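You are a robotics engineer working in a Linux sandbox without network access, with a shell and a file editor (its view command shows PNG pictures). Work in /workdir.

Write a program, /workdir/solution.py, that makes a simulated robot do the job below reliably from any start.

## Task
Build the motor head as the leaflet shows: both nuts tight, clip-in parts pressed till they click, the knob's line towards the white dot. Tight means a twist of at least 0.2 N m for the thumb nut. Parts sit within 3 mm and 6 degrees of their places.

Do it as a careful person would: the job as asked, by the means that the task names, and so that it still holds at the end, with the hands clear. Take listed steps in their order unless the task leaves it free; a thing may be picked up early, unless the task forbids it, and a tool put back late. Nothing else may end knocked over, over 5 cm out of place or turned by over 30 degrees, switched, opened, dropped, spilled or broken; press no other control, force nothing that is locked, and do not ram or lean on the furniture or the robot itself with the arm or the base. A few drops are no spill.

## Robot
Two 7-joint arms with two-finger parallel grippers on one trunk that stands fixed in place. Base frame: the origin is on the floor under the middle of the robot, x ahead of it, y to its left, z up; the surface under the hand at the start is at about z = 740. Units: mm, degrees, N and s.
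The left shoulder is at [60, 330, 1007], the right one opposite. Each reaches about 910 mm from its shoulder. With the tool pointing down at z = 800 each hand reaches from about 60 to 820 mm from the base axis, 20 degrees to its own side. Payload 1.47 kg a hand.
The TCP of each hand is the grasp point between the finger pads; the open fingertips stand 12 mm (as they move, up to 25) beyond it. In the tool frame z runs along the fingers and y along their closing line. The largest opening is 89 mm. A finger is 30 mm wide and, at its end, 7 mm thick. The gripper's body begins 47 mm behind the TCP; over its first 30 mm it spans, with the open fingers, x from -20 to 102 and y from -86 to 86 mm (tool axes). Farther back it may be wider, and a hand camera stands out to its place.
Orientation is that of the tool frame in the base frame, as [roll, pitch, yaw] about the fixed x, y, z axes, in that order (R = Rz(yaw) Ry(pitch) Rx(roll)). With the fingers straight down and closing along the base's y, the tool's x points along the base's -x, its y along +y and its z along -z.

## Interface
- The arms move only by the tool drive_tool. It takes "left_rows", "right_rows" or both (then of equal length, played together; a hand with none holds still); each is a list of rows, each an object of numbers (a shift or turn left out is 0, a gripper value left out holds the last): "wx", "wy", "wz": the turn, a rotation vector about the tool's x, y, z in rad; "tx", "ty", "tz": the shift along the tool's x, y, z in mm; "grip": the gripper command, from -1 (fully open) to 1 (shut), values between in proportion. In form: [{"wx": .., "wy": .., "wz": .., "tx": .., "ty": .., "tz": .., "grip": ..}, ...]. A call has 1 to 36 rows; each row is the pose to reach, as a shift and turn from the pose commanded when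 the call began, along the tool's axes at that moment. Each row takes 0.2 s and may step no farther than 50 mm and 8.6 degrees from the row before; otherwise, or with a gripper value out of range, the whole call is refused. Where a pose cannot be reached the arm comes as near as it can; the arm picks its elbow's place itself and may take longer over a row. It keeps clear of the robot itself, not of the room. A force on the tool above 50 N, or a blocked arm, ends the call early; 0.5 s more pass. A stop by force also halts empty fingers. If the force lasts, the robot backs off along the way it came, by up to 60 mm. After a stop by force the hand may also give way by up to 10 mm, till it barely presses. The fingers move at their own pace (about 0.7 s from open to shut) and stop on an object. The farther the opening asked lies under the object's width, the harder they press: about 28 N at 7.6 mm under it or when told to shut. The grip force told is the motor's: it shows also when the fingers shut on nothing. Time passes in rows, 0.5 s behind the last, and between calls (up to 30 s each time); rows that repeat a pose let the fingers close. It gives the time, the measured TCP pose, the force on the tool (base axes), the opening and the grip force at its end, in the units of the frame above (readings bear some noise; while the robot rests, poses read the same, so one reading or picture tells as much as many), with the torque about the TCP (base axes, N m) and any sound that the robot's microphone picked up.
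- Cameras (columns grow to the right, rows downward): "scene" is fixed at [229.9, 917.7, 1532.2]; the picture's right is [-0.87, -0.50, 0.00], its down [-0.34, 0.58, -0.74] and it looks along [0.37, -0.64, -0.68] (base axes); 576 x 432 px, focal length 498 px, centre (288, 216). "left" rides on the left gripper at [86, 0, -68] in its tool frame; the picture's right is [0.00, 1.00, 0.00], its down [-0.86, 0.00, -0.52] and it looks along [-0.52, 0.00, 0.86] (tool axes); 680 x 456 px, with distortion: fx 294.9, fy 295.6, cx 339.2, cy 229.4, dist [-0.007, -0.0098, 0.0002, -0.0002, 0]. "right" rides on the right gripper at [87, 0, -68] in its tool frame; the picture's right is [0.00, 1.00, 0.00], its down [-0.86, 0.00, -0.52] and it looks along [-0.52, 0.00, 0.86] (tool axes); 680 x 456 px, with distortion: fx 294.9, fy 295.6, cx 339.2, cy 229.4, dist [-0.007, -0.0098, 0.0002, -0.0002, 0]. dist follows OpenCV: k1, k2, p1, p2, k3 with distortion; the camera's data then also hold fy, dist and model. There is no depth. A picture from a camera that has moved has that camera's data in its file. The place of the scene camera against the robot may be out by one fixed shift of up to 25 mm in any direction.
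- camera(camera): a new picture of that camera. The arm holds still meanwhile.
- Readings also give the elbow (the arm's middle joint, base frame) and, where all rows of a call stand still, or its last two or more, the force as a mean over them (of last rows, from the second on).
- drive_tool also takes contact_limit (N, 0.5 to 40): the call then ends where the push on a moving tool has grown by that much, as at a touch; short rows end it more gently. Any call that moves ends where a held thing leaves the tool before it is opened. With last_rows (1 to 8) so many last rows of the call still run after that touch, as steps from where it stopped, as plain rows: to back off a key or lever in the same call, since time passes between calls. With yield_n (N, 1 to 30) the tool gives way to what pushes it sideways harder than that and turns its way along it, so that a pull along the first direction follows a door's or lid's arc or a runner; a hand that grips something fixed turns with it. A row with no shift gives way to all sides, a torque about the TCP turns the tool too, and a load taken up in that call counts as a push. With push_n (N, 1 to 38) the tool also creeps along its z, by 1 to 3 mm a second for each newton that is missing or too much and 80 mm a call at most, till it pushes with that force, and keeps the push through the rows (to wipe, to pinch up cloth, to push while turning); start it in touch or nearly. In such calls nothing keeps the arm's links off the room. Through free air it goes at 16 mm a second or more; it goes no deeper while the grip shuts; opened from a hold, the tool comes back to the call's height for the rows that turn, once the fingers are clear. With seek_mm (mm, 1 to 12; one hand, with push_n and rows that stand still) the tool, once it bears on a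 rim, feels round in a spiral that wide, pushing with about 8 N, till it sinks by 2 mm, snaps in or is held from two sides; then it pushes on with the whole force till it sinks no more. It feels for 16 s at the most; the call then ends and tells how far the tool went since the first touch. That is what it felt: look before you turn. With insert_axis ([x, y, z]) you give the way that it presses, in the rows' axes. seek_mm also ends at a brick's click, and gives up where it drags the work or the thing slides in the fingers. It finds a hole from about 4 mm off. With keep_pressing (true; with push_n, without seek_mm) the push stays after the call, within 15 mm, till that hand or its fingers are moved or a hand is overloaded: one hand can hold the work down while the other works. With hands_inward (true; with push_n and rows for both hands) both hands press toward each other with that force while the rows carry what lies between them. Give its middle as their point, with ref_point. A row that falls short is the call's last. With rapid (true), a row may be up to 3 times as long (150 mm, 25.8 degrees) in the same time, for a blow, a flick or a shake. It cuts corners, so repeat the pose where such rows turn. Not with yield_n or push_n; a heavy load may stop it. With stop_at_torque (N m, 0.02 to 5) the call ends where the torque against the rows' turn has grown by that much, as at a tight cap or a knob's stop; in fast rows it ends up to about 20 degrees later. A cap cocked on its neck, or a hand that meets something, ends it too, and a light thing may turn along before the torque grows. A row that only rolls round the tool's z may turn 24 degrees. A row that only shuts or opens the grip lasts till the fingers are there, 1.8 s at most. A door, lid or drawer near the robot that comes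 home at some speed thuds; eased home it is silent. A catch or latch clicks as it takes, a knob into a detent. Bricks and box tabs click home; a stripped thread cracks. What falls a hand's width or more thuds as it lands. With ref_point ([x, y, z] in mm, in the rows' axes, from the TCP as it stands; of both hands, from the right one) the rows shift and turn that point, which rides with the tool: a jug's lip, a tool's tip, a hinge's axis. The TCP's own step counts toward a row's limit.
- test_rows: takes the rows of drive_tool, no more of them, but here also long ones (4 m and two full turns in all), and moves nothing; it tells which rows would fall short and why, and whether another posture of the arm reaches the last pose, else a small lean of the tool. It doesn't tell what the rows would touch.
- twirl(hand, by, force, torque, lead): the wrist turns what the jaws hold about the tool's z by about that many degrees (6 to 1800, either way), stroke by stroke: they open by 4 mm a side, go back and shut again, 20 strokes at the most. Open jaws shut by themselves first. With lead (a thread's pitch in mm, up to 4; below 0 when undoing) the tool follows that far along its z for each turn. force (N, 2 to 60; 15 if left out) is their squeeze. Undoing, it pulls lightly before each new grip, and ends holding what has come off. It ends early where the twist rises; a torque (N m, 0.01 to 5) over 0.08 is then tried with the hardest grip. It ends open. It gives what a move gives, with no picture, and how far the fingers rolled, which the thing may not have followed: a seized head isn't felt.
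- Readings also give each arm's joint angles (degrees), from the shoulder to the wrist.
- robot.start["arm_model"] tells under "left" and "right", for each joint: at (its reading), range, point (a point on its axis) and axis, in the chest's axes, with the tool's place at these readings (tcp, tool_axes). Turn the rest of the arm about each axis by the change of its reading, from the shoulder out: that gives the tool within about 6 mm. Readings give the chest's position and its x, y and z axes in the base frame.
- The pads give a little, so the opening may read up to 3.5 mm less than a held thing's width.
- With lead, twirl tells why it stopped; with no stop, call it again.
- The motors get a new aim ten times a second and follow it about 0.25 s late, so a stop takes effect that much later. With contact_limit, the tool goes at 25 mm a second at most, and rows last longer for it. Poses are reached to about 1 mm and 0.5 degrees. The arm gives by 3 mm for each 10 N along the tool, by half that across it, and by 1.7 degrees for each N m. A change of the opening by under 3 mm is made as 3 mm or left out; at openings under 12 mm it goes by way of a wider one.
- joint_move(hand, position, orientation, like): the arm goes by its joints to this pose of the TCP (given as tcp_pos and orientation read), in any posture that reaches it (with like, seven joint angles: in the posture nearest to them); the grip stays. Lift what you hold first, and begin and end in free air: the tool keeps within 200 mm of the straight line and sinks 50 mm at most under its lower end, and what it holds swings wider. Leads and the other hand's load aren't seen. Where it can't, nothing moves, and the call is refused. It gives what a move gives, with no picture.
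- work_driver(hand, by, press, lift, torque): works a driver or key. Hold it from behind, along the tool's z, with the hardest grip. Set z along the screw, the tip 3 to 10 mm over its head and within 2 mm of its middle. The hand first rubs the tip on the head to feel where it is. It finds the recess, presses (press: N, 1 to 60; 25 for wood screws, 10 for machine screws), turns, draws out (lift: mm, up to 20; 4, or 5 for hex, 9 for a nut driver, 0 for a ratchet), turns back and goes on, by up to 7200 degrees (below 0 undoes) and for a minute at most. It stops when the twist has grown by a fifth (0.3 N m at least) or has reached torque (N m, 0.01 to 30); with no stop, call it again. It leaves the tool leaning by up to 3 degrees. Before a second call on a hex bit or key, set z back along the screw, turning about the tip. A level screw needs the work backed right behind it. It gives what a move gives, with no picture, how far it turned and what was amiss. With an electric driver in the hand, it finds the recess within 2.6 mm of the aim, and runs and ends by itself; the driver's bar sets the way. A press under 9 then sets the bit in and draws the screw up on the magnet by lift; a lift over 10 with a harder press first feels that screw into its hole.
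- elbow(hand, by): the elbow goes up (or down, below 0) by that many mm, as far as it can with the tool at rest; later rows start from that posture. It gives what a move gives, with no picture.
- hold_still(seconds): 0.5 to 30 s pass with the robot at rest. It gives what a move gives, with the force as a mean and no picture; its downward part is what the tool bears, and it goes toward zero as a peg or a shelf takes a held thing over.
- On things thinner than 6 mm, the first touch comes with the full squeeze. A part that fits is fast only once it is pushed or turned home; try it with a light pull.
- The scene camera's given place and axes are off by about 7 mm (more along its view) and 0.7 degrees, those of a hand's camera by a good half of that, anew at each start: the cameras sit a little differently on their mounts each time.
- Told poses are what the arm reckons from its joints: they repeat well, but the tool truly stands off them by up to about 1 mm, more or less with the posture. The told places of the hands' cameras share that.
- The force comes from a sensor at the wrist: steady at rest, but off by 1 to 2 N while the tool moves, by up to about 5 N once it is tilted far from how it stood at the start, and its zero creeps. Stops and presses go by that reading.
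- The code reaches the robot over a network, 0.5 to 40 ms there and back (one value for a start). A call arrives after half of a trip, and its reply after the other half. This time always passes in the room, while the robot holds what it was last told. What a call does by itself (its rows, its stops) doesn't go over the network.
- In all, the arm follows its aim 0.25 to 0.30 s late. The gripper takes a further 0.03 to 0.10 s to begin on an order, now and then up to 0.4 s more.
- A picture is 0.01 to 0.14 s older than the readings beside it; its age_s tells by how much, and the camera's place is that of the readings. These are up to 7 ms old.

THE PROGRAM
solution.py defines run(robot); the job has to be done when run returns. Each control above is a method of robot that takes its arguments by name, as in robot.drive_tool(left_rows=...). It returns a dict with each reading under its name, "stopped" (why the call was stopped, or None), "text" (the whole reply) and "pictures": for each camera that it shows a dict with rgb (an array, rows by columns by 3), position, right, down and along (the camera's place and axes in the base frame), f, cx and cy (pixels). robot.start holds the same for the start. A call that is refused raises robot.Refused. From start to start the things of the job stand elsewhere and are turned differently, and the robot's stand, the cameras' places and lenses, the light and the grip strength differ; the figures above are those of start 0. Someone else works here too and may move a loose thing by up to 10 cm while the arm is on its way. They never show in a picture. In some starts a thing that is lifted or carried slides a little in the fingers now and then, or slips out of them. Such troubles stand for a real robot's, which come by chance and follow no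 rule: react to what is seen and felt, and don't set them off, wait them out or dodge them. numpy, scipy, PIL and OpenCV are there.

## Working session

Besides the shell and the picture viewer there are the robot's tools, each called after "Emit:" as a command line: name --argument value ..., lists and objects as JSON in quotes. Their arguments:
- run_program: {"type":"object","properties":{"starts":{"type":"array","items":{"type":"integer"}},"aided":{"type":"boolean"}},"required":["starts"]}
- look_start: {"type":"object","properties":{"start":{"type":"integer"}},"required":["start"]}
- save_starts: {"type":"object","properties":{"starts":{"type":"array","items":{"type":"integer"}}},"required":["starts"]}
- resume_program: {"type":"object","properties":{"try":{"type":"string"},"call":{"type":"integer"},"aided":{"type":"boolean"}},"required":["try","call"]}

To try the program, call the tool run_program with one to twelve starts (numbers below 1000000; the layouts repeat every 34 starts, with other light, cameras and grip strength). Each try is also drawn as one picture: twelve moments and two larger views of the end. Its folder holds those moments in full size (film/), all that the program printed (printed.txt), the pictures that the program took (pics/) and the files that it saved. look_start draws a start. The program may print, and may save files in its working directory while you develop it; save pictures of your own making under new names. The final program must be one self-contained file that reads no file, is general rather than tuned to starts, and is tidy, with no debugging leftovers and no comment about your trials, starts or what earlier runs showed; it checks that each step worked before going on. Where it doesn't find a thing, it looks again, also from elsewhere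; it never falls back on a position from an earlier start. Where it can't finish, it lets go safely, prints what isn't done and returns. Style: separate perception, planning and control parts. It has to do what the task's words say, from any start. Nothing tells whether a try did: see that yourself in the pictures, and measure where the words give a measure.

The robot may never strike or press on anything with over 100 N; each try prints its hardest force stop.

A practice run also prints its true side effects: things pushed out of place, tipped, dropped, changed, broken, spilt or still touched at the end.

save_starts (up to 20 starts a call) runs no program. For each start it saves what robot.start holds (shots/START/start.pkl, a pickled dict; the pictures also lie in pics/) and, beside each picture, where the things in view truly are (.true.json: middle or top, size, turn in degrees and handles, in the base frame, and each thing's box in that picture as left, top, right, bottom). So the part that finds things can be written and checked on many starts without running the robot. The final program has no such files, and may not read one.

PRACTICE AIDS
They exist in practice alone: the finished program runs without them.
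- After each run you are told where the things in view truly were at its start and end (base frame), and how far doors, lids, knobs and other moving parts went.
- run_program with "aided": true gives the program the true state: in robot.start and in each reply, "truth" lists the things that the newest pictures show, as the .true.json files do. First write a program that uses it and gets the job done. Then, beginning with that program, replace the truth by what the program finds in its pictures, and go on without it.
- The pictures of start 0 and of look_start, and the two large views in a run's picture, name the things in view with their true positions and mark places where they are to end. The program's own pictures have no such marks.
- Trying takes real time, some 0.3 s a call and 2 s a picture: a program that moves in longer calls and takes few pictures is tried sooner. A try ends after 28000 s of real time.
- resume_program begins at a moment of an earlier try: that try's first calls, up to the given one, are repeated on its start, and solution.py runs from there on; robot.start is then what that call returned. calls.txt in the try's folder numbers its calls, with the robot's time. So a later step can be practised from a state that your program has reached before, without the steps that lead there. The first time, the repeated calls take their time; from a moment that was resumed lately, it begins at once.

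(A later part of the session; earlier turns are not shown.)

```bash
cd /workdir && cat src/10_geometry.py src/20_catalogue.py
```

```text
"""Builds the motor head of the leaflet with a two-armed robot.

Parts of this file: geometry, the catalogue of parts, perception, planning, control and the job.
Lengths are in mm, angles in degrees, forces in N; a pose is a 4 x 4 matrix.
"""
import copy
import functools
import itertools
from dataclasses import dataclass, field

import cv2
import numpy as np
from scipy import ndimage
from scipy.spatial.transform import Rotation

# ======================================================================================
# Geometry
# ======================================================================================

X, Y, Z = np.eye(3)


def pose(rotation=np.eye(3), position=(0, 0, 0)):
    matrix = np.eye(4)
    matrix[:3, :3], matrix[:3, 3] = rotation, position
    return matrix


def shift(x=0.0, y=0.0, z=0.0):
    return pose(position=(x, y, z))


def turn(axis, degrees):
    return pose(cv2.Rodrigues(np.radians(degrees) * np.asarray(axis, float))[0])


def inverse(matrix):
    return pose(matrix[:3, :3].T, -matrix[:3, :3].T @ matrix[:3, 3])


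def moved(matrix, points):
    return np.asarray(points) @ matrix[:3, :3].T + matrix[:3, 3]


def unit(vectors):
    return vectors / np.maximum(np.linalg.norm(vectors, axis=-1, keepdims=True), 1e-9)


def dot(a, b):
    return np.einsum("...i,...i->...", a, b)


def rotation_vector(matrix):
    return Rotation.from_matrix(matrix[:3, :3]).as_rotvec()


def angle_between(a, b):
    cosine = (np.trace(a[:3, :3].T @ b[:3, :3]) - 1) / 2
    return float(np.degrees(np.arccos(np.clip(cosine, -1, 1))))


def distance(a, b):
    return float(np.linalg.norm(a[:3, 3] - b[:3, 3]))


def lean(matrix):
    """Angle between the pose's z axis and the vertical."""
    return float(np.degrees(np.arccos(np.clip(matrix[2, 2], -1, 1))))


def heading(vector):
    return float(np.degrees(np.arctan2(vector[1], vector[0])))


def between(a, b, share):
    """The pose a given share of the way from a to b."""
    spin = cv2.Rodrigues(rotation_vector(inverse(a) @ b) * share)[0]
    return pose(a[:3, :3] @ spin, a[:3, 3] + share * (b[:3, 3] - a[:3, 3]))


def twisted(matrix, twist, centre):
    """The pose after a small shift and a turn (rad) about a centre, both in the outer frame."""
    spin = cv2.Rodrigues(np.asarray(twist[3:], float))[0]
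    return pose(spin, centre + twist[:3] - spin @ centre) @ matrix


class Solid:
    """An upright box or cylinder, which may be hollow. One of no height is a mark on a face."""

    def __init__(self, size, z, colour, at=(0, 0), hole=None, bevel=0.0, edges=True):
        self.round = np.isscalar(size)
        self.half = np.append(np.broadcast_to(size, 2), z[1] - z[0]) / 2
        self.centre = np.array([at[0], at[1], (z[0] + z[1]) / 2], float)
        self.hole = None if hole is None else np.broadcast_to(hole, 2) / 2
        self.colour, self.bevel, self.edges = colour, bevel, edges
        self.flat = z[1] == z[0]

    def _across(self, local, half):
        """Signed distance from an outline of this solid's kind, seen along z."""
        if self.round:
            return np.hypot(local[..., 0], local[..., 1]) - half[0]
        a, b = np.abs(local[..., 0]) - half[0], np.abs(local[..., 1]) - half[1]
        return np.hypot(np.maximum(a, 0), np.maximum(b, 0)) + np.minimum(np.maximum(a, b), 0)

    def clearance(self, points):
        local = points - self.centre
        side = self._across(local, self.half)
        if self.hole is not None:
            side = np.maximum(side, -self._across(local, self.hole))
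        end = np.abs(local[..., 2]) - self.half[2]
        return np.hypot(np.maximum(side, 0), np.maximum(end, 0)) + np.minimum(np.maximum(side, end), 0)

    def _span(self, start, ray, half):
        """Where rays enter and leave the endless prism over an outline."""
        if self.round:
            a = ray[:, 0] ** 2 + ray[:, 1] ** 2 + 1e-12
            b = (start[..., 0] * ray[:, 0] + start[..., 1] * ray[:, 1]) / a
            square = b * b - (start[..., 0] ** 2 + start[..., 1] ** 2 - half[0] ** 2) / a
            root = np.sqrt(np.maximum(square, 0))
            return -b - root, -b + root
        middle, reach = -start[..., :2] / ray[:, :2], half[:2] / np.abs(ray[:, :2])
        return (middle - reach).max(1), (middle + reach).min(1)

    def hit(self, start, ray):
        """How far rays go till they meet this solid (inf where they miss it)."""
        start = start - self.centre
        near, far = self._span(start, ray, self.half)
        middle, reach = -start[..., 2] / ray[:, 2], max(self.half[2], 0.02) / np.abs(ray[:, 2])
        near = np.maximum(np.maximum(near, middle - reach), 0)
        far = np.minimum(far, middle + reach)
        if self.hole is not None:
            into, out = self._span(start, ray, self.hole)
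            near = np.where((into <= near) & (near < out), out, near)
        return np.where(near < far, near, np.inf)

    def _outline(self, half, spacing):
        """Points along an outline, with their outward normals."""
        if self.round:
            count = max(12, int(2 * np.pi * half[0] / spacing))
            angles = (np.arange(count) + 0.5) * 2 * np.pi / count
            normals = np.stack([np.cos(angles), np.sin(angles), 0 * angles], 1)
            return normals * half[0], normals
        points, normals = [], []
        for normal, along, out, length in ((X, Y, half[0], half[1]), (Y, X, half[1], half[0])):
            for sign, step in itertools.product((1, -1), spread(length, spacing)):
                points.append(sign * out * normal + step * along)
                normals.append(sign * normal)
        return np.array(points), np.array(normals)

    def edge_samples(self, spacing):
        """Rows of (point on the edge's core, the normals of its two faces, rounding radius)."""
        rows = []

        def add(points, first, second, radius):
            points, first, second = np.broadcast_arrays(points + self.centre, first, second)
            rows.append(np.c_[points, first, second, np.full(len(points), radius)])

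        core = self.half - self.bevel
        points, normals = self._outline(core, spacing)
        for up in (1,) if self.flat else (1, -1):
            add(points + up * core[2] * Z, up * Z, normals, self.bevel)
            if self.hole is not None:
                inner, outward = self._outline(self.hole, spacing)
                add(inner + up * self.half[2] * Z, up * Z, -outward, 0.0)
        if not self.round and self.half[2] > 2:
            heights = spread(core[2], spacing)[:, None] * Z
            for a, b in itertools.product((1, -1), repeat=2):
                add(heights + core * (a, b, 0), a * X, b * Y, self.bevel)
        return np.vstack(rows)

    def surface_samples(self, spacing):
        """Points spread over the faces, and their normals."""
        points, normals = [], []
        outlines = [(self.half, 1)] + ([(self.hole, -1)] if self.hole is not None else [])
        for half, sign in [] if self.flat else outlines:
            ring, outward = self._outline(half, spacing)
            for height in spread(self.half[2], spacing):
                points.append(ring + height * Z)
                normals.append(sign * outward)
        face = np.array([(x, y, 0) for x in spread(self.half[0], spacing) for y in spread(self.half[1], spacing)])
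        if self.hole is not None:
            face = np.vstack([face[self._across(face, self.hole) > 0.5],
                              self._outline((self.hole + self.half[:2]) / 2, 2 * spacing)[0]])
        face = face[self._across(face, self.half) < 0]
        for up in (1,) if self.flat else (1, -1):
            points.append(face + up * self.half[2] * Z)
            normals.append(np.tile(up * Z, (len(face), 1)))
        return np.vstack(points) + self.centre, np.vstack(normals)

    def hull_points(self):
        """Corners of the solid's convex hull."""
        if self.round:
            angles = np.arange(24) * np.pi / 12
            ring = np.stack([np.cos(angles), np.sin(angles), 0 * angles], 1) * self.half[0]
        else:
            ring = np.array([(1, 1, 0), (1, -1, 0), (-1, -1, 0), (-1, 1, 0)]) * self.half
        return np.vstack([ring + self.half[2] * Z, ring - self.half[2] * Z]) + self.centre


def spread(half, spacing):
    """Evenly spread values between -half and half."""
    count = max(1, int(round(2 * half / spacing)))
    return (np.arange(count) + 0.5) * 2 * half / count - half


class Shape:
    """A rigid union of solids, with points sampled on its edges and faces."""

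    def __init__(self, solids, spacing=3.0):
        self.solids = solids
        self.bulk = [s for s in solids if not s.flat]
        self.hull = np.vstack([s.hull_points() for s in solids])
        self.low, self.high = self.hull.min(0), self.hull.max(0)
        self.centre = (self.low + self.high) / 2
        self.radius = float(np.linalg.norm(self.hull - self.centre, axis=1).max())
        edges, faces = [], []
        for index, solid in enumerate(solids):
            others = [s for s in self.bulk if s is not solid]
            if solid.edges:
                rows = solid.edge_samples(spacing)
                first, second = rows[:, 3:6], rows[:, 6:9]
                corner = rows[:, :3] + rows[:, 9:] * (first + second)
                bare = self._outside(others, corner + 0.3 * (first - second))
                if not solid.flat:
                    bare &= self._outside(others, corner + 0.3 * (second - first))
                edges.append(np.c_[rows, np.full(len(rows), index)][bare])
            points, normals = solid.surface_samples(spacing)
            marks = [s for s in solids[index + 1:] if s.flat]
            bare = self._outside(others, points + 0.2 * normals) & self._outside(marks, points, 0.05)
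            faces.append(np.c_[points, normals, np.full(len(points), index)][bare])
        self.edges = np.vstack(edges) if edges else np.zeros((0, 11))
        faces = np.vstack(faces)
        self.points, self.normals, self.owner = faces[:, :3], faces[:, 3:6], faces[:, 6].astype(int)
        self.spacing = spacing

    @staticmethod
    def _outside(solids, points, margin=0.0):
        free = np.ones(len(points), bool)
        for solid in solids:
            free &= solid.clearance(points) > margin
        return free

    def clearance(self, points):
        return np.min([solid.clearance(points) for solid in self.bulk], 0)

    def hit(self, start, ray):
        ray = np.where(np.abs(ray) < 1e-9, 1e-9, ray)
        return np.min([solid.hit(start, ray) for solid in self.bulk], 0)

    def contours(self, eye):
        """The edges that face an eye: points, tangents, probes just off the solid, solid indices, outline flags."""
        core, first, second = self.edges[:, :3], self.edges[:, 3:6], self.edges[:, 6:9]
        radius, owner = self.edges[:, 9:10], self.edges[:, 10].astype(int)
        sight, tangent, middle = unit(eye - core), np.cross(first, second), unit(first + second)
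        mark = np.array([s.flat for s in self.solids])[owner]
        front, other = dot(first, sight) > 0, dot(second, sight) > 0
        outline = (front != other) & ~mark
        grazing = unit(np.cross(tangent, sight))
        grazing *= np.sign(dot(grazing, middle))[:, None]
        normal = np.where(outline[:, None], grazing, middle)
        keep = (front | (other & ~mark)) & (np.abs(dot(tangent, sight)) < 0.95)
        probe = core + radius * (first + second) + 0.3 * middle
        parts = [[a[keep] for a in (core + radius * normal, tangent, probe, owner, outline)]]
        for index, solid in enumerate(self.solids):
            towards = (eye - solid.centre) * (1, 1, 0)
            span = np.linalg.norm(towards)
            if solid.round and solid.edges and solid.half[2] > 1.5 and span > 1.2 * solid.half[0]:
                heights = spread(solid.half[2] - solid.bevel, self.spacing)[:, None] * Z
                for sign in (1, -1):
                    side = turn(Z, sign * np.degrees(np.arccos(solid.half[0] / span)))[:3, :3] @ towards / span
                    line = solid.centre + heights + side * solid.half[0]
                    parts.append([line, np.tile(Z, (len(line), 1)), line + 0.3 * side,
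                                  np.full(len(line), index), np.ones(len(line), bool)])
        return [np.concatenate(column) for column in zip(*parts)]


# ======================================================================================
# Catalogue: what the things look like, how they may lie, where they are held and where they belong
# ======================================================================================

ORANGE, RED, YELLOW, GREEN, BLUE, NAVY, WHITE, GREY, SLATE, BLACK, TABLE, ANY, PRINT = range(13)

TABLE_TOP = 740.0

UPRIGHT, UPSIDE_DOWN = np.eye(4), turn(X, 180)
ON_X_SIDE, ON_Y_SIDE = turn(Y, 90), turn(X, 90)


@dataclass(eq=False)
class Grip:
    """A place to hold a part: the pads close along an axis of the part, on a patch of its faces."""
    axis: np.ndarray
    width: float
    centre: tuple
    patch: tuple             # the patch's size across and along the part's z
    penalty: float = 0.0


@dataclass(eq=False)
class Kind:
    """One kind of thing. Its frame has z along the way it is put in, and the origin at its foot."""
    name: str
    shape: Shape
    colour: int
    order: int = 1           # how often it looks the same in one turn about z; 0 if it is round
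    rests: tuple = (UPRIGHT,)
    rare_rests: tuple = ()
    reversible: bool = False
    grips: tuple = ()
    entry: float = 0.0       # its way from the mouth of its place down to its seat
    clips: bool = False
    press_at: tuple = ((0, 0),)

    def resting(self, rest):
        """The pose in which it lies so on the table, with its middle over the origin."""
        centred = rest @ shift(*-self.shape.centre)
        return shift(z=TABLE_TOP - moved(centred, self.shape.hull)[:, 2].min()) @ centred

    def symmetries(self, steps=12):
        """The turns that leave it looking the same."""
        count = self.order or steps
        turns = [turn(Z, 360 * k / count) for k in range(count)]
        if self.reversible:
            turns += [t @ shift(z=self.shape.high[2]) @ UPSIDE_DOWN for t in turns]
        return turns


@dataclass(eq=False)
class Thing:
    kind: Kind
    pose: np.ndarray

    @property
    def centre(self):
        return moved(self.pose, self.kind.shape.centre)


def clearance(points, things, limit=30.0):
    """How far points are from the nearest of some things, up to a limit; below 0 inside one."""
    flat = points.reshape(-1, 3)
    nearest = np.full(len(flat), limit)
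    low, high = flat.min(0) - limit, flat.max(0) + limit
    for thing in things:
        shape, centre = thing.kind.shape, thing.centre
        if (centre + shape.radius > low).all() and (centre - shape.radius < high).all():
            local = moved(inverse(thing.pose), flat)
            near = (np.abs(local - shape.centre) < shape.high - shape.centre + limit).all(1)
            if near.any():
                nearest[near] = np.minimum(nearest[near], shape.clearance(local[near]))
    return nearest.reshape(points.shape[:-1])


def mirrored(make):
    return [make(1), make(-1)]


def mark(size, z, colour, at=(0, 0), **options):
    return Solid(size, (z, z), colour, at, **options)


DECK_FLOOR, COVER_TOP = 8.0, 132.0

DECK = Kind("deck", Shape([
    Solid(241, (0, DECK_FLOOR), BLACK, edges=False),
    Solid(247, (7, 16), ORANGE, hole=241),
    Solid(139, (DECK_FLOOR, 30), BLACK, hole=133),
    Solid(55.5, (DECK_FLOOR, 14.5), BLACK, hole=49.6),
    *mirrored(lambda s: Solid((29.4, 63.6), (DECK_FLOOR, 26), BLACK, (86 * s, 0), hole=(23.3, 57.6))),
    Solid((67.5, 23.3), (DECK_FLOOR, 18), BLACK, (0, -86), hole=(61.5, 17.5)),
    Solid((71.4, 27.3), (DECK_FLOOR, 26), BLACK, (0, 87), hole=(65.3, 21.3)),
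    Solid(31, (DECK_FLOOR, 22), WHITE, (-62, -62), hole=24),
    Solid((29.4, 29.4), (DECK_FLOOR, 18), WHITE, (62, -62), hole=(23.2, 23.2)),
    *mirrored(lambda s: Solid((36, 34), (0, 15), BLACK, (142 * s, 0), bevel=2)),
    *mirrored(lambda s: mark(11, 15, BLACK, (144 * s, 0))),
    *mirrored(lambda s: Solid(14, (DECK_FLOOR, 138), BLACK, (61 * s, 61))),
    *mirrored(lambda s: Solid(6, (138, 156), ANY, (61 * s, 61))),
], 4), BLACK)

COVER = Kind("cover", Shape([
    Solid(232, (0, 6), BLACK, edges=False),
    Solid(237, (6, 18), ORANGE),
    *[Solid(229 - 5.5 * k, (18 + 28 * k, 46 + 28 * k), BLACK, edges=False) for k in range(4)],
    Solid(210, (COVER_TOP - 2, COVER_TOP), BLACK),
    Solid(52, (COVER_TOP, 148.5), BLACK, hole=44),
    Solid(5.7, (COVER_TOP, 143), ANY, (44, -58)),
    mark((33, 40), COVER_TOP, ORANGE, (-42, -60), hole=(24, 31)),
    mark(5.4, COVER_TOP, WHITE, (44, -35)),
    mark(10.5, COVER_TOP, BLACK, (0, -78)),
    *mirrored(lambda s: mark(7.8, COVER_TOP, BLACK, (61 * s, 61))),
    *mirrored(lambda s: mark((15, 24), COVER_TOP, BLACK, (70 * s, 0))),
], 4), BLACK, grips=(Grip(Y, 52, (0, 0, 140.5), (6, 16)),), entry=16)

RACK = Kind("rack", Shape([
    Solid((200, 40), (0, 22), SLATE, bevel=1.5),
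    Solid((226, 30), (0, 3), ANY, edges=False),
    *[mark(size, 22, BLACK, (x, 0)) for size, x in ((11, -84), (11, -27), (10.2, 25), ((23.3, 30.4), 77))],
]), SLATE)

LEAFLET = Kind("leaflet", Shape([Solid((420, 301), (-3, 0), PRINT)], 10), WHITE, rests=(turn(X, 60),))

LEAFLET_FOOT = Kind("leaflet's foot", Shape([Solid((420, 190), (0, 3), PRINT, (0, 95))], 20), WHITE)
FOOT_UNDER_LEAFLET = shift(y=-150.5) @ turn(X, -60)

POST = Kind("cord post", Shape([
    Solid(9.4, (0, 13), ORANGE, bevel=1), Solid(15.7, (13, 39), ORANGE), Solid(25, (39, 45), ORANGE, bevel=2),
], 2), ORANGE, order=0, rests=(turn(Y, 80),), rare_rests=(UPSIDE_DOWN,),
    grips=(Grip(Y, 25, (0, 0, 42), (4, 4)),), entry=13, clips=True)

BOARD = Kind("speed board", Shape([
    Solid((60, 16), (0, 10.5), BLACK, bevel=1), Solid((68, 2), (10.5, 56), GREEN, (0, 3)),
    Solid((26, 10), (20, 50), ANY, (15, -3)), Solid((19, 7), (41, 51), YELLOW, (-18, -1.5)),
]), GREEN, rests=(UPRIGHT, ON_Y_SIDE), rare_rests=(turn(X, -95),),
    grips=(Grip(X, 68, (0, 3, 34), (2, 44)),), entry=10, clips=True, press_at=((0, 3),))

CAPACITOR = Kind("capacitor", Shape([
    Solid(22, (0, 46), NAVY, bevel=1), mark(19, 46, WHITE),
], 2), NAVY, order=0, rests=(UPRIGHT, ON_X_SIDE), rare_rests=(UPSIDE_DOWN,),
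    grips=(Grip(Y, 22, (0, 0, 23), (4, 44)),), entry=14, clips=True)

RELAY = Kind("relay", Shape([
    Solid((22, 22), (0, 30), YELLOW, bevel=1.5),
], 2), YELLOW, order=4, rests=(UPRIGHT, ON_X_SIDE), reversible=True,
    grips=(Grip(Y, 22, (0, 0, 15), (19, 27)),), entry=10, clips=True)

SILENCER = Kind("silencer", Shape([
    Solid((22, 56), (0, 66), GREY, bevel=2),
]), GREY, order=2, rare_rests=(ON_X_SIDE, ON_Y_SIDE), reversible=True,
    grips=(Grip(X, 22, (0, 0, 33), (52, 62)), Grip(Y, 56, (0, 0, 33), (18, 62), 4)), entry=18)

FILTER = Kind("exhaust filter", Shape([
    Solid((64, 20), (0, 60), GREEN, hole=None, bevel=1),
    Solid((52, 20.6), (6, 52), ANY, edges=False),
]), GREEN, order=2, rare_rests=(ON_X_SIDE, ON_Y_SIDE),
    grips=(Grip(Y, 20, (0, 0, 30), (60, 58)), Grip(X, 64, (0, 0, 30), (18, 58), 4)), entry=18)

GASKET = Kind("gasket", Shape([
    Solid(92, (0, 10), RED, hole=59, bevel=1),
]), RED, order=0, reversible=True, grips=(Grip(Y, 20.6, (0, 35.7, 5), (4, 10)),), entry=6.5, press_at=((0, 38),))

MOTOR = Kind("motor", Shape([
    Solid(129, (0, 40), ANY, bevel=4), Solid((80, 60), (40, 78), BLACK, bevel=4),
    Solid(56, (78, 88), ANY, edges=False), Solid((97, 27.5), (88, 98.4), BLACK, bevel=2),
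    Solid((118, 14), (78, 90), ANY, edges=False), Solid(28, (98.4, 113), WHITE, bevel=1),
]), BLACK, order=2, grips=(Grip(Y, 60, (0, 0, 59), (70, 30)),), entry=12)

MOUNT = Kind("motor mount", Shape([
    Solid(42, (0, 15), BLUE, hole=30.5, bevel=1),
], 2), BLUE, order=0, rare_rests=(ON_X_SIDE,), reversible=True,
    grips=(Grip(Y, 42, (0, 0, 7.5), (4, 14)),), entry=14.5, press_at=((0, 18),))

NUT = Kind("thumb nut", Shape([
    Solid(13.7, (0, 7), ANY), Solid(27, (7, 18), WHITE, bevel=1), mark(6, 18, BLACK),
], 2), WHITE, order=0, rare_rests=(UPSIDE_DOWN,), grips=(Grip(Y, 27, (0, 0, 12.5), (4, 10)),), entry=10)

LAMP = Kind("pilot lens", Shape([
    Solid(8.6, (0, 11.7), BLACK, bevel=1), Solid(14, (11.7, 17), GREEN), Solid(14, (13, 22.3), GREEN, bevel=2.5),
], 1.5), GREEN, order=0, rests=(ON_X_SIDE,), rare_rests=(UPSIDE_DOWN,),
    grips=(Grip(Y, 14, (0, 0, 16), (4, 8)),), entry=11.7, clips=True)

ROCKER = Kind("rocker", Shape([
    Solid((21.5, 28.7), (0, 16.8), BLACK), Solid((26, 33), (16.8, 19), BLACK), Solid((18, 25), (19, 25), RED, bevel=1),
], 2), RED, order=2, rests=(UPRIGHT, turn(Y, 82), turn(X, 82)), rare_rests=(UPSIDE_DOWN,),
    grips=(Grip(X, 26, (0, 0, 18), (33, 2)), Grip(Y, 33, (0, 0, 18), (26, 2))), entry=16.8, clips=True)

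KNOB = Kind("knob", Shape([
    Solid(29, (0, 17.8), GREY, bevel=1.5), mark((3, 13), 17.8, WHITE, (0, 7)),
], 1.5), GREY, rare_rests=(UPSIDE_DOWN, ON_X_SIDE), grips=(Grip(Y, 29.7, (0, 0, 9), (4, 15)),), entry=10, clips=True)

PAD = Kind("air filter pad", Shape([
    Solid(41, (0, 15), YELLOW, bevel=1.5),
], 2), YELLOW, order=0, rare_rests=(ON_X_SIDE,), reversible=True,
    grips=(Grip(Y, 41, (0, 0, 7.5), (4, 13)),), entry=16)

CAP = Kind("vent cap", Shape([
    Solid(59, (0, 15), ORANGE, bevel=2), mark(6, 15, BLACK), mark(42, 15, ANY, hole=30, edges=False),
], 2.5), ORANGE, order=0, rare_rests=(UPSIDE_DOWN,), grips=(Grip(Y, 59, (0, 0, 7.5), (4, 13)),), entry=10, clips=True)

HANDLE = Kind("handle", Shape([
    Solid((160, 26), (49.5, 63.5), ORANGE, bevel=3),
    *mirrored(lambda s: Solid((20, 26), (8.6, 49.5), ORANGE, (70 * s, 0), bevel=2)),
    *mirrored(lambda s: Solid((13.4, 22), (0, 8.6), ORANGE, (70 * s, 0), bevel=1)),
]), ORANGE, order=2, rests=(UPRIGHT, ON_Y_SIDE), rare_rests=(UPSIDE_DOWN,),
    grips=(Grip(Y, 26, (0, 0, 56.5), (60, 9)), Grip(X, 20, (70, 0, 28), (22, 38), 10)), entry=8.6, clips=True,
    press_at=((0, 0),))

# Everything on the table. Of things alike in colour the larger come first, so that no small one is seen in a large one.
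LANDMARKS = (LEAFLET, COVER, DECK, RACK, GASKET, HANDLE, FILTER, MOTOR)
SMALL_PARTS = (BOARD, SILENCER, SILENCER, CAP, PAD, MOUNT, RELAY, CAPACITOR, POST, POST, NUT, NUT, KNOB, ROCKER, LAMP)

# Places in the rack in which a part stands upright.
NESTS = ((POST, shift(-84, 0, 9)), (POST, shift(-27, 0, 9)), (LAMP, shift(25, 0, 10.3)), (ROCKER, shift(77, 0, 5.2)))

# The leaflet's steps in their order: the part, what it goes onto, and its seat in that thing's frame.
STEPS = (
    (POST, DECK, shift(-144, 0, 2)), (POST, DECK, shift(144, 0, 2)),
    (BOARD, DECK, shift(0, -86, DECK_FLOOR)),
    (CAPACITOR, DECK, shift(-62, -62, DECK_FLOOR)), (RELAY, DECK, shift(62, -62, DECK_FLOOR)),
    (SILENCER, DECK, shift(-86, 0, DECK_FLOOR)), (SILENCER, DECK, shift(86, 0, DECK_FLOOR)),
    (FILTER, DECK, shift(0, 87, DECK_FLOOR)),
    (GASKET, DECK, shift(0, 0, DECK_FLOOR)),
    (MOTOR, DECK, shift(0, 0, DECK_FLOOR + 10)),
    (MOUNT, DECK, shift(0, 0, DECK_FLOOR + 10 + 98.4)),
    (COVER, DECK, shift(0, 0, DECK_FLOOR)),
    (NUT, COVER, shift(-61, 61, COVER_TOP)), (NUT, COVER, shift(61, 61, COVER_TOP)),
    (LAMP, COVER, shift(0, -78, COVER_TOP - 11.7)), (ROCKER, COVER, shift(-42, -60, COVER_TOP - 16.8)),
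    (KNOB, COVER, shift(44, -58, COVER_TOP + 1)),
    (PAD, COVER, shift(0, 0, COVER_TOP)),
    (CAP, COVER, shift(0, 0, COVER_TOP + 6.5)),
    (HANDLE, COVER, shift(0, 0, COVER_TOP - 8.6)),
)

OPEN = 88.8


def fingertip(opening):
    """How far the fingertips stand beyond the TCP."""
    return np.sqrt(55.0 ** 2 - (opening / 2 - 9) ** 2) - 30.04


@functools.lru_cache(maxsize=None)
def hand_kind(opening):
    """The gripper, its camera and the wrist in the tool frame."""
    tip, side = fingertip(opening), opening / 2

    def finger(s):
        return [Solid((31, 7), (tip - 42, tip), BLACK, (0, s * (side + 3.5))),
                Solid((17, 12), (tip - 42, tip - 7), BLACK, (0, s * (side + 6)), edges=False),
                Solid((28, 22), (tip - 58, tip - 34), BLACK, (0, s * (side + 8)), edges=False),
                Solid((28, side + 42), (tip - 85, tip - 52), BLACK, (0, s * (side + 42) / 2), edges=False)]
    return Kind("hand", Shape([
        *finger(1), *finger(-1),
        Solid((56, 100), (-80, -46), BLACK, edges=False), Solid((78, 100), (-150, -80), BLACK, edges=False),
        Solid((34, 38), (-132, -83), BLACK, (-46, 0), edges=False),
        Solid((46, 46), (-105, -60), BLACK, (90, 0), edges=False),
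        Solid((70, 30), (-165, -105), BLACK, (65, 0), edges=False),
        Solid(96, (-290, -150), ANY, edges=False),
    ], 6), BLACK)


def fingertip_kind():
    """The ends of the open fingers, by which a hand's camera finds out how it sits."""
    tip, side = 11.45, OPEN / 2
    return Kind("fingertips", Shape([solid for s in (1, -1) for solid in (
        Solid((30.9, 5), (tip - 9, tip), BLACK, (0.6, s * (side + 4.5))),
        Solid((29.1, 2), (tip - 9, tip - 0.9), BLACK, (0.6, s * (side + 1))),
        Solid((30.9, 7), (tip - 39, tip - 9), BLACK, (0.6, s * (side + 3.5)), edges=False))], 1), BLACK)
```

```bash
cd /workdir && cat src/30_perception.py
```

```text
# ======================================================================================
# Perception
# ======================================================================================

COARSE = 2  # pixels of a picture to one of its backdrop, each way
FARTHEST = 980  # how far ahead of the robot things are looked for


def likelihoods():
    """Log of the chance that a surface of each colour (rows) is labelled with each colour (columns)."""
    chances = np.full((PRINT + 1, ANY + 1), 0.01)
    for colour in (ORANGE, RED, YELLOW, GREEN, BLUE, NAVY):
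        chances[colour, [colour, BLACK]] = 0.85, 0.03
    neutrals = [WHITE, GREY, SLATE, BLACK]
    chances[WHITE, neutrals] = 0.55, 0.3, 0.06, 0.01
    chances[GREY, neutrals] = 0.04, 0.5, 0.33, 0.04
    chances[SLATE, neutrals] = 0.01, 0.08, 0.62, 0.2
    chances[BLACK, neutrals] = 0.005, 0.02, 0.3, 0.6
    chances[TABLE, [TABLE, ANY, *neutrals]] = 0.88, 0.02, 0.01, 0.015, 0.02, 0.02
    chances[[ANY, PRINT]] = 0.025
    chances[ANY, [TABLE, ANY, *neutrals]] = 0.14, 0.1, 0.12, 0.16, 0.16, 0.16
    chances[PRINT, [TABLE, ANY, *neutrals]] = 0.02, 0.04, 0.42, 0.22, 0.09, 0.06
    chances[[BLUE, NAVY, NAVY, ORANGE], [NAVY, BLUE, BLACK, RED]] = 0.06, 0.06, 0.1, 0.03
    return np.log(chances).astype(np.float32)


LIKELIHOOD = likelihoods()


def hue_saturation_value(image):
    hue, saturation, value = cv2.split(cv2.cvtColor(image.astype(np.float32), cv2.COLOR_RGB2HSV))
    return (hue + 30) % 360 - 30, saturation, value


def label_colours(image, table_tone):
    """Names the colour of each pixel, after balancing the picture by the table's known tone."""
    hue, saturation, value = hue_saturation_value(image * (140, 110, 90) / table_tone)
    labels = np.select([value > 215, value > 125, value > 60], [WHITE, GREY, SLATE], BLACK)
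    tinted = (saturation > 0.22) & (value * saturation > 14)
    labels[tinted] = ANY
    for colour, low, high, least in ((TABLE, 12, 36, 0), (ORANGE, 13, 35, 0.58), (RED, -20, 13, 0.48),
                                     (YELLOW, 35, 72, 0.45), (GREEN, 80, 160, 0.3), (BLUE, 195, 225, 0.42),
                                     (NAVY, 225, 265, 0.3)):
        labels[tinted & (hue > low) & (hue <= high) & (saturation > least)] = colour
    labels[(labels == ORANGE) & (value < 75)] = TABLE
    return labels.astype(np.int8)


@dataclass(eq=False)
class Camera:
    """What has been learnt of a hand's camera: how it sits against its told place, and how the table looks in it."""
    offset: np.ndarray = field(default_factory=lambda: np.eye(4))
    pivot: np.ndarray = field(default_factory=lambda: np.zeros(3))
    table_tone: np.ndarray = field(default_factory=lambda: np.array([140.0, 110.0, 90.0]))


class View:
    """One picture of a hand's camera, freed of distortion, with what is known to be in it."""

    def __init__(self, picture, camera, hand):
        self.camera, self.hand = camera, hand
        axes = np.stack([picture["right"], picture["down"], picture["along"]], 1)
        self.told = pose(Rotation.from_matrix(axes).as_matrix(), picture["position"])
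        self.focal = np.array([picture["f"], picture.get("fy", picture["f"])], np.float32)
        self.middle = np.array([picture["cx"], picture["cy"]], np.float32) - 0.5
        lens = np.array([[self.focal[0], 0, self.middle[0]], [0, self.focal[1], self.middle[1]], [0, 0, 1]])
        self.size = np.array(picture["rgb"].shape[1::-1])
        maps = cv2.initUndistortRectifyMap(lens, np.asarray(picture.get("dist", np.zeros(5)), float), None, lens,
                                           tuple(self.size), cv2.CV_32FC1)
        straight = cv2.remap(picture["rgb"].astype(np.float32), *maps, cv2.INTER_CUBIC, borderMode=cv2.BORDER_REPLICATE)
        self.image = cv2.GaussianBlur(np.clip(straight, 0, 255), (0, 0), 0.6)
        small = cv2.resize(self.image, tuple(self.size // COARSE), interpolation=cv2.INTER_AREA)
        hue, saturation, value = hue_saturation_value(small)
        brown = (hue > 15) & (hue < 42) & (saturation > 0.22) & (saturation < 0.58) & (value > 60)
        if brown.mean() > 0.06:
            camera.table_tone = np.median(small[brown], 0)
        self.colours = label_colours(small, camera.table_tone)
        self.stage([], None)

    @property
    def pose(self):
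        return self.told @ self.camera.offset

    @property
    def eye(self):
        return self.pose[:3, 3]

    def project(self, points):
        """Pixels of points, and whether they are in the picture."""
        return self.pixels_of(moved(inverse(self.pose), points))

    def pixels_of(self, local):
        depth = np.maximum(local[..., 2], 1)
        u, v = (local[..., k] / depth * self.focal[k] + self.middle[k] for k in (0, 1))
        return np.stack([u, v], -1), (depth > 15) & (u > 3) & (v > 3) & (u < self.size[0] - 4) & (v < self.size[1] - 4)

    def rays(self, low, high):
        """The lines of sight through a window of the backdrop."""
        cells = np.stack(np.meshgrid(np.arange(low[0], high[0]), np.arange(low[1], high[1])), -1)
        flat = ((cells + 0.5) * COARSE - 0.5 - self.middle) / self.focal
        return unit(np.concatenate([flat, np.ones_like(flat[..., :1])], -1)) @ self.pose[:3, :3].T

    def stage(self, things, table):
        """Makes the backdrop anew: the depth, the owner and the colour of what is known at each pixel."""
        shape = self.colours.shape
        self.depth, self.owner = np.full(shape, np.inf, np.float32), np.zeros(shape, np.int64)
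        self.shown = np.full(shape, ANY, np.int8)
        if table is not None:
            rays = self.rays((0, 0), shape[::-1])
            ground = self.eye + rays * (TABLE_TOP - self.eye[2]) / np.minimum(rays[..., 2:], -1e-3)
            self.shown[table.inset(ground) > 0] = TABLE
        for thing in [self.hand, *things]:
            self.paint(thing)

    def paint(self, thing):
        """Adds a thing to the backdrop."""
        back, to_camera = inverse(thing.pose), inverse(self.pose) @ thing.pose
        eye = moved(back, self.eye)
        for solid in thing.kind.shape.solids:
            local = moved(to_camera, solid.hull_points())
            if local[:, 2].max() < 15 or (thing is self.hand and solid.clearance(eye) < 10):
                continue
            pixels = (local[:, :2] / np.maximum(local[:, 2:], 5) * self.focal + self.middle) / COARSE
            low, high = (np.clip(p, 0, self.size // COARSE).astype(int) for p in (pixels.min(0), pixels.max(0) + 1))
            if (high <= low).any():
                continue
            rays = self.rays(low, high).reshape(-1, 3) @ back[:3, :3].T
            depth = solid.hit(eye, np.where(np.abs(rays) < 1e-9, 1e-9, rays)).reshape((high - low)[::-1])
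            window = np.s_[low[1]:high[1], low[0]:high[0]]
            nearer = depth < self.depth[window]
            self.depth[window][nearer], self.owner[window][nearer] = depth[nearer], id(thing)
            self.shown[window][nearer] = solid.colour

    def cell(self, pixels):
        """Indices into the backdrop."""
        return tuple(np.clip((pixels[..., k] + 0.5) / COARSE, 0, int(self.size[k]) // COARSE - 1).astype(int) for k in (1, 0))

    def hidden(self, pixels, ranges, thing=None):
        """Whether something else stands before points at these pixels and distances."""
        cell = self.cell(pixels)
        return (self.depth[cell] < ranges - 2) & (self.owner[cell] != id(thing))

    def gain(self, colour, pixels):
        """How much better a colour explains pixels than the backdrop does."""
        cell = self.cell(pixels)
        return LIKELIHOOD[colour, self.colours[cell]] - LIKELIHOOD[self.shown[cell], self.colours[cell]]

    def sample(self, pixels):
        pixels = pixels.astype(np.float32)
        return cv2.remap(self.image, pixels[..., 0], pixels[..., 1], cv2.INTER_LINEAR, borderMode=cv2.BORDER_REPLICATE)


@dataclass
class Table:
    """The table's top as a rectangle."""
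    low: np.ndarray
    high: np.ndarray

    def inset(self, points):
        """How far points lie inside its edges, seen from above."""
        return np.minimum(points[..., :2] - self.low, self.high - points[..., :2]).min(-1)


def ground_grid(low, high, spacing, height):
    xs, ys = (np.arange(a, b + spacing / 2, spacing) for a, b in zip(low, high))
    return np.stack(np.broadcast_arrays(xs[:, None], ys[None], height), -1)


def find_table(views):
    """Goes out from the middle of the work space to the first long straight edges in the table's plane."""
    grid = ground_grid((200, -800), (1300, 1200), 4, TABLE_TOP)
    steps = []
    for view in views:
        pixels, seen = view.project(grid)
        tones = np.where((seen & ~view.hidden(pixels, np.inf))[..., None], np.log(view.sample(pixels) + 10), np.nan)
        steps.append([np.abs(np.roll(tones, 1, axis) - np.roll(tones, -1, axis)).max(2) for axis in (0, 1)])
    steps = np.array(steps, np.float32)
    borne_out = (steps > 0.05).sum(0) > 0.6 * np.isfinite(steps).sum(0)
    limits = []
    for axis, (inner, span) in enumerate((((500, 950), (-350, 800)), ((-250, 650), (450, 900)))):
        along, across = (grid[:, 0, 0], grid[0, :, 1])[::1 - 2 * axis]
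        share = np.moveaxis(borne_out[axis], axis, 0)[:, (across > span[0]) & (across < span[1])].mean(1)
        sides = [np.where(side, share, 0) for side in (along < inner[0], along > inner[1])]
        first, last = (along[side > max(0.35, 0.8 * side.max())] for side in sides)
        limits.append((first.max(initial=along[0]) - 3, last.min(initial=along[-1]) + 3))
    return Table(*np.array(limits, float).T)


# ---- Fitting by edges ----

def find_edges(view, thing, reach):
    """Pairs the thing's edges with those of a picture, within about that many pixels.

    Gives the points, the pixels that each moves per mm of shift, how far off the picture's edge is, and a weight.
    """
    shape, eye = thing.kind.shape, view.eye
    if not view.project(moved(thing.pose, shape.hull))[1].any():
        return None
    local_eye = moved(inverse(thing.pose), eye)
    points, tangents, probes, _, outline = shape.contours(local_eye)
    points, tangents = moved(thing.pose, points), tangents @ thing.pose[:3, :3].T
    pixels, seen = view.project(points)
    ranges = np.linalg.norm(points - eye, axis=1)
    for nudge in ((0, 0), (3, 0), (-3, 0), (0, 3), (0, -3)):
        seen &= ~view.hidden(pixels + nudge, ranges - 2 * any(nudge), thing)
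    seen[seen] = ~np.isfinite(shape.hit(probes[seen], unit(local_eye - probes[seen])))
    if seen.sum() < 4:
        return None
    points, tangents, pixels, outline = points[seen], tangents[seen], pixels[seen], outline[seen]
    along = unit(view.project(points + 0.3 * tangents)[0] - pixels)
    across = np.stack([-along[:, 1], along[:, 0]], 1)
    gains = np.stack([dot(view.project(points + 0.1 * axis)[0] - pixels, across) / 0.1 for axis in (X, Y, Z)], 1)
    steps = np.arange(-np.ceil(2.5 * reach) - 1, np.ceil(2.5 * reach) + 1.1, 0.5)
    line = pixels[:, None] + steps[:, None] * across[:, None]
    profile = sum(view.sample(line + k * along[:, None]) for k in (-1.2, 0, 1.2)) / 3
    slope, steps = np.linalg.norm(profile[:, 2:] - profile[:, :-2], axis=2), steps[1:-1]
    peaks = (slope[:, 1:-1] >= slope[:, 2:]) & (slope[:, 1:-1] > slope[:, :-2])
    merit = np.sqrt(slope[:, 1:-1]) * peaks * np.exp(-0.5 * (steps[1:-1] / reach) ** 2)
    rows, best = np.arange(len(merit)), merit.argmax(1) + 1
    before, peak, after = (slope[rows, best + k] for k in (-1, 0, 1))
    offsets = steps[best] + 0.25 * (before - after) / np.minimum(before - 2 * peak + after, -1e-6)
    weights = np.clip((peak - 3) / 15, 0, 1) * (merit.max(1) > 0) * np.where(outline, 1, 0.6)
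    return points, gains, offsets, weights


FIXED = np.zeros((6, 6))
PLANAR = np.diag([10, 10, 0, 0, 0, 0.15])
FREE = np.diag([5, 5, 5, 0.08, 0.08, 0.15])


def fit_edges(things, views, freedom=PLANAR, reaches=(3, 2, 1.5, 1, 1), camera_freedom=FIXED):
    """Moves things, and cameras on their mounts, till the things' edges lie on those of the pictures.

    The columns of a freedom are the shifts and turns that may be made, each of its likely size.
    Gives for each thing the share of its edges that the pictures bear out.
    """
    cameras = list(dict.fromkeys(view.camera for view in views))
    starts = {item: 6 * k for k, item in enumerate([*things, *cameras])}
    total = np.zeros(6 * len(starts))
    for reach in reaches:
        normal, pull, support = np.eye(len(total)), -total, {thing: [0.0, 6.0] for thing in things}
        for view, thing in itertools.product(views, things):
            found = find_edges(view, thing, reach)
            if found is None:
                continue
            points, gains, offsets, weights = found
            support[thing][0] += ((np.abs(offsets) < 1.2) & (weights > 0.1)).sum()
            support[thing][1] += len(offsets)
            axes, pivot = view.pose[:3, :3], moved(view.pose, view.camera.pivot)
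            rows = np.c_[np.c_[gains, np.cross(points - thing.centre, gains)] @ freedom,
                         -np.c_[gains @ axes, np.cross(points - pivot, gains) @ axes] @ camera_freedom]
            index = np.r_[starts[thing] + np.arange(6), starts[view.camera] + np.arange(6)]
            weighted = rows * (weights / (1 + (offsets / (0.6 * reach)) ** 2) / reach ** 2)[:, None]
            normal[np.ix_(index, index)] += weighted.T @ rows
            pull[index] += weighted.T @ offsets
        step = np.linalg.solve(normal, pull)
        total = total + step
        for thing in things:
            thing.pose = twisted(thing.pose, freedom @ step[starts[thing]:][:6], thing.centre)
        for camera in cameras:
            camera.offset = camera.offset @ twisted(np.eye(4), camera_freedom @ step[starts[camera]:][:6], camera.pivot)
    return [support[thing][0] / support[thing][1] for thing in things]


def calibrate_by_fingers(views):
    """Finds how a camera sits from its own open fingertips, in several pictures of that camera."""
    view = copy.copy(views[0])
    view.image, view.depth = np.mean([v.image for v in views], 0), np.full_like(view.depth, np.inf)
    tips, camera = Thing(fingertip_kind(), view.hand.pose), view.camera
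    to_camera = inverse(view.told) @ tips.pose
    eye, shape = moved(inverse(to_camera), np.zeros(3)), tips.kind.shape
    points, _, probes, _, outline = shape.contours(eye)
    points = moved(to_camera, points[outline & ~np.isfinite(shape.hit(probes, unit(eye - probes)))])
    inside = moved(to_camera, shape.points[::12])
    shifts = np.array(list(itertools.product(np.arange(-14, 14.1), repeat=3)))[:, None]
    grey = np.log(view.image.mean(2) + 15)
    slope = cv2.GaussianBlur(np.hypot(*np.gradient(grey)), (0, 0), 1.5)

    def mean_at(layer, samples):
        pixels = np.clip(view.pixels_of(samples - shifts)[0].round().astype(int), 0, view.size - 1)
        return layer[pixels[..., 1], pixels[..., 0]].mean(1)
    best = shifts[(8 * mean_at(slope, points) - mean_at(grey, inside[::4])).argmax(), 0]
    camera.offset, camera.pivot = shift(*best), points.mean(0) - best
    fit_edges([tips], [view], FIXED, (3, 2, 1.5, 1, 1), np.diag([2, 2, 2, 0, 0, 0.008]))


# ---- Finding by colour ----

@functools.lru_cache(maxsize=None)
def colour_samples(kind, count=160):
    """Points of a kind's surface, its rarer colours favoured: points, normals, colours and areas."""
    shape = kind.shape
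    colours = np.array([solid.colour for solid in shape.solids])[shape.owner]
    chance = np.bincount(colours)[colours] ** -0.6
    marks = (np.arange(count) + np.arange(count) * 0.618 % 1) / count
    chosen = np.searchsorted(np.cumsum(chance) / chance.sum(), marks)
    areas = shape.spacing ** 2 * chance.sum() / (count * chance[chosen])
    return shape.points[chosen].astype(np.float32), shape.normals[chosen].astype(np.float32), colours[chosen], areas


def colour_gain(kind, poses, views, count=160):
    """For each pose of a kind, how much better than the backdrop it explains the pictures, and how many pixels."""
    points, normals, colours, areas = colour_samples(kind, count)
    gains, covered = np.zeros(len(poses)), np.zeros(len(poses))
    for view in views:
        local = (inverse(view.pose) @ poses).astype(np.float32)
        centres = local[:, :3, :3] @ kind.shape.centre + local[:, :3, 3]
        rows = (np.abs(centres[:, :2]) < centres[:, 2:] * view.size / 2 / view.focal + 1.5 * kind.shape.radius).all(1)
        if not rows.any():
            continue
        axes = local[rows, :3, :3].transpose(0, 2, 1)
        spots = points @ axes + local[rows, None, :3, 3]
        pixels, seen = view.pixels_of(spots)
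        seen &= ~view.hidden(pixels, np.sqrt(dot(spots, spots)))
        facing = np.maximum(-dot(normals @ axes, spots), 0) / np.maximum(spots[..., 2], 15) ** 3
        weights = seen * areas * facing * view.focal.prod()
        gains[rows] += dot(weights, view.gain(colours, pixels))
        covered[rows] += weights.sum(1)
    return gains, covered


def likely_spots(kind, views, low, high, count):
    """The places on the table over which most pictures show a kind's colour, yet unexplained."""
    rest = kind.resting(kind.rests[0])
    hull = moved(rest, kind.shape.hull)
    size = np.sort(np.ptp(hull, axis=0)[:2]) @ (0.75, 0.25)
    spacing = max(size / 8, 3)
    grid = ground_grid(low, high, spacing, hull[:, 2].mean())
    votes, weights = np.zeros(grid.shape[:2]), np.full(grid.shape[:2], 0.5)
    for view in views:
        pixels, seen = view.project(grid)
        seen &= ~view.hidden(pixels, np.linalg.norm(grid - view.eye, axis=2))
        votes += seen * np.maximum(view.gain(kind.colour, pixels), -1.5)
        weights += seen
    mass = np.maximum(votes / weights, 0) ** 2
    score, spots, reach = ndimage.gaussian_filter(mass, 0.3 * size / spacing), [], kind.shape.radius + 4
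    least = max(0.03, 0.04 * score.max())
    while len(spots) < count and score.max() > least:
        peak = spot = grid[np.unravel_index(score.argmax(), score.shape)]
        for _ in range(3):
            near = np.linalg.norm(grid - spot, axis=2) < reach
            spot = np.average(grid[near], 0, mass[near] + 1e-9)
        score *= np.interp(np.linalg.norm(grid - peak, axis=2) / reach, (0.6, 0.7, 1.5, 2), (0, 0.3, 0.6, 1))
        if all(np.linalg.norm(spot - other) > 0.4 * reach for other in spots):
            spots.append(spot)
    return spots


def planar_poses(states):
    """Poses from rows of (x, y, heading)."""
    poses = np.tile(np.eye(4), (len(states), 1, 1))
    cosine, sine = np.cos(np.radians(states[:, 2])), np.sin(np.radians(states[:, 2]))
    poses[:, 0, 0], poses[:, 0, 1], poses[:, 1, 0], poses[:, 1, 1] = cosine, -sine, sine, cosine
    poses[:, :2, 3] = states[:, :2]
    return poses


def climb(kind, views, plane, rest, headings, stride):
    """The pose that best explains the colours, sliding and turning a kind in a plane from each of some headings."""
    states = np.array([(0, 0, angle) for angle in headings], float)
    steps, moves = np.tile([stride, stride, 12.0], (len(states), 1)), np.vstack([np.zeros(3), np.eye(3), -np.eye(3)])
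    for kept, samples in [(24, 120)] * 4 + [(10, 250)] * 3 + [(4, 600)] * 4 + [(1, 1500)] * 4:
        states, steps = states[:kept], steps[:kept]
        trials = planar_poses((states[:, None] + moves * steps[:, None]).reshape(-1, 3))
        gains = colour_gain(kind, plane @ trials @ rest, views, samples)[0].reshape(-1, len(moves))
        rise = np.maximum(gains[:, 1:] - gains[:, :1], 0)
        move = (rise * (rise > 0.3 * rise.max(1, keepdims=True)) > 0) @ moves[1:]
        order = np.argsort(-gains.max(1))
        states, steps = (states + move * steps)[order], (steps * np.where(move != 0, 0.9, 0.65))[order]
    return plane @ planar_poses(states[:1])[0] @ rest


def face_pointer(thing, views):
    """Turns an upright thing about its axis till its y axis lies under the bright line on its top."""
    angles = np.arange(0, 360, 2.0)
    spokes = np.stack([-np.sin(np.radians(angles)), np.cos(np.radians(angles)), 0 * angles], 1)
    points = moved(thing.pose, np.arange(4, 12.1, 2)[:, None, None] * spokes + thing.kind.shape.high[2] * Z)
    profile = np.zeros(len(angles))
    for view in views:
        pixels, seen = view.project(points)
        ranges = np.linalg.norm(points - view.eye, axis=2)
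        if (seen & ~view.hidden(pixels, ranges, thing)).all():
            brightness = view.sample(pixels).mean((0, 2))
            profile += (brightness / np.median(brightness) - 1) * (200 / ranges.mean()) ** 2
    if profile.max() > 0:
        bright = np.maximum(profile - 0.5 * profile.max(), 0) * (spokes @ spokes[profile.argmax()] > 0.85)
        thing.pose = thing.pose @ turn(Z, heading(bright @ spokes) - 90)


@dataclass(eq=False)
class Finding:
    """A thing as the pictures suggest it, with the gain over the backdrop and the share of its edges seen."""
    thing: Thing
    gain: float
    pixels: float
    support: float

    @property
    def quality(self):
        unseen = self.thing.kind.shape.radius ** 2
        return (self.gain + 3 * self.support * self.pixels) / (self.pixels + 0.5 * unseen)

    @property
    def weight(self):
        return self.gain * (1 + self.support)

    @property
    def credible(self):
        return self.quality > 2.5 and self.support > 0.35


def judge(thing, views, rare=False, freedom=PLANAR, reaches=(4, 3, 2, 1.5, 1)):
    """Fits a supposed thing to the pictures' edges and tells how well it explains them."""
    support = fit_edges([thing], views, freedom, reaches)[0]
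    if thing.kind is KNOB and lean(thing.pose) < 30:
        face_pointer(thing, views)
    gain, pixels = (value[0] for value in colour_gain(thing.kind, thing.pose[None], views, 1500))
    return Finding(thing, gain - (0.15 * abs(gain) if rare else 0), pixels, support)


def best_turned(thing, views):
    """The thing turned where it is to the other heading that best explains the colours."""
    angles = np.arange(4, 357, 2) if lean(thing.pose) < 45 and thing.kind.shape.radius > 120 else [180]
    poses = np.array([twisted(thing.pose, np.r_[np.zeros(5), np.radians(a)], thing.centre) for a in angles])
    return Thing(thing.kind, poses[colour_gain(thing.kind, poses, views, 1500)[0].argmax()])


def loosened(finding, views):
    """The finding, or a tilted one if that fits better: a part may lean on another, or over the table's edge."""
    thing = Thing(finding.thing.kind, finding.thing.pose)
    if finding.support > 0.72 or thing.kind.shape.radius > 100 or len(views) < 2:
        return finding
    along = thing.pose[:3, 2 if lean(thing.pose) > 45 else 0]
    for quarter in (0, 90):
        plane = shift(*thing.centre) @ turn(Z, heading(along) + quarter) @ turn(X, 90)
        thing.pose = climb(thing.kind, views, plane, inverse(plane) @ thing.pose, (0, -15, 15), 3)
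    tilted = judge(thing, views, freedom=FREE)
    on_top = moved(thing.pose, thing.kind.shape.hull)[:, 2].min() < TABLE_TOP + 4
    return tilted if on_top and tilted.support > finding.support + 0.12 and tilted.gain > finding.gain else finding


def overlap(thing, others):
    """The share of a thing's surface that lies inside other things."""
    points = moved(thing.pose, colour_samples(thing.kind)[0])
    return float(np.mean(clearance(points, others) < -2))


def examine(kind, views, spot, rare):
    """The likeliest of the usual or the rare ways in which a kind may lie near a spot."""
    poses = []
    for rest in kind.rare_rests if rare else kind.rests:
        span = 360 if abs(rest[2, 2]) < 0.99 else 360 / (kind.order or 360)
        headings = np.arange(0, span, 15 if kind.shape.radius > 100 else 30)
        poses.append(climb(kind, views, shift(*spot[:2]), kind.resting(rest), headings, 0.22 * kind.shape.radius))
    gains, findings = colour_gain(kind, np.array(poses).reshape(-1, 4, 4), views, 600)[0], []
    for way in np.flatnonzero(gains >= 0.6 * gains.max(initial=1)):
        findings.append(judge(Thing(kind, poses[way]), views, rare))
        if kind.order == 1 or lean(poses[way]) > 45 and not kind.reversible:
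            findings.append(judge(best_turned(findings[-1].thing, views), views, rare))
    return findings


def search(kind, views, others, low, high, places=(), count=5):
    """Looks for a kind within a rectangle of the table and at given places; gives the best finding, if any."""
    findings = [judge(Thing(kind, place), views, freedom=0.01 * PLANAR, reaches=(1.5, 1)) for place in places]
    for rare, spot in itertools.product((False, True), likely_spots(kind, views, low, high, count)):
        if not any(f.support > (0.65 if rare else 0.8) and f.quality > 4 for f in findings):
            findings += [f for f in examine(kind, views, spot, rare) if overlap(f.thing, others) < 0.2]
    if not findings:
        return None
    best = max(findings, key=lambda f: f.quality)
    rivals = [f for f in findings if np.linalg.norm(f.thing.centre - best.thing.centre) < kind.shape.radius]
    return loosened(max(rivals, key=lambda f: f.weight), views)


class World:
    """What is known of the table and the things on it."""

    def __init__(self):
        self.cameras = {"left": Camera(), "right": Camera()}
        self.table, self.things, self.seats = None, [], {}

    def of(self, kind):
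        return [thing for thing in self.things if thing.kind is kind]

    def others(self, *left_out):
        return [thing for thing in self.things if thing not in left_out]

    def stage(self, views, *left_out):
        for view in views:
            view.stage(self.others(*left_out), self.table)

    def nests(self, kind):
        return [rack.pose @ place for rack in self.of(RACK) for held, place in NESTS if held is kind]

    def missing(self):
        wanted = LANDMARKS + SMALL_PARTS
        return [kind for k, kind in enumerate(wanted) if wanted[:k + 1].count(kind) > len(self.of(kind))]

    def add(self, thing, views):
        found = [thing] + ([Thing(LEAFLET_FOOT, thing.pose @ FOOT_UNDER_LEAFLET)] if thing.kind is LEAFLET else [])
        self.things += found
        for view, new in itertools.product(views, found):
            view.paint(new)

    def find(self, kinds, views, strict=True):
        """Looks for kinds all over the table and adds those that it finds."""
        self.stage(views)
        for kind in kinds:
            finding = search(kind, views, self.things, self.table.low, np.minimum(self.table.high, (FARTHEST, np.inf)),
                             self.nests(kind), 2 if kind.shape.radius > 100 else 5)
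            trace("find", kind.name, finding)
            if finding and (finding.credible or not strict):
                self.add(finding.thing, views)

    def calibrate(self, views, reaches):
        self.stage(views)
        sharp = [thing for thing in self.things if thing.kind not in (LEAFLET, LEAFLET_FOOT, MOTOR)]
        fit_edges(sharp, views, PLANAR, reaches, np.diag([0.15, 0.15, 0.15, 0.008, 0.008, 0.008]))

    def survey(self, views):
        """Finds the table and all things, and how the cameras sit, from pictures of the whole table."""
        for camera in self.cameras.values():
            calibrate_by_fingers([view for view in views if view.camera is camera])
        self.stage(views)
        self.table = find_table(views)
        self.find(LANDMARKS, views, strict=False)
        self.calibrate(views, (4, 3, 2, 1.5, 1))
        self.things = self.of(LEAFLET) + self.of(LEAFLET_FOOT)
        self.find(self.missing(), views)
        self.calibrate(views, (1.5, 1))
        self.find(self.missing(), views)
```

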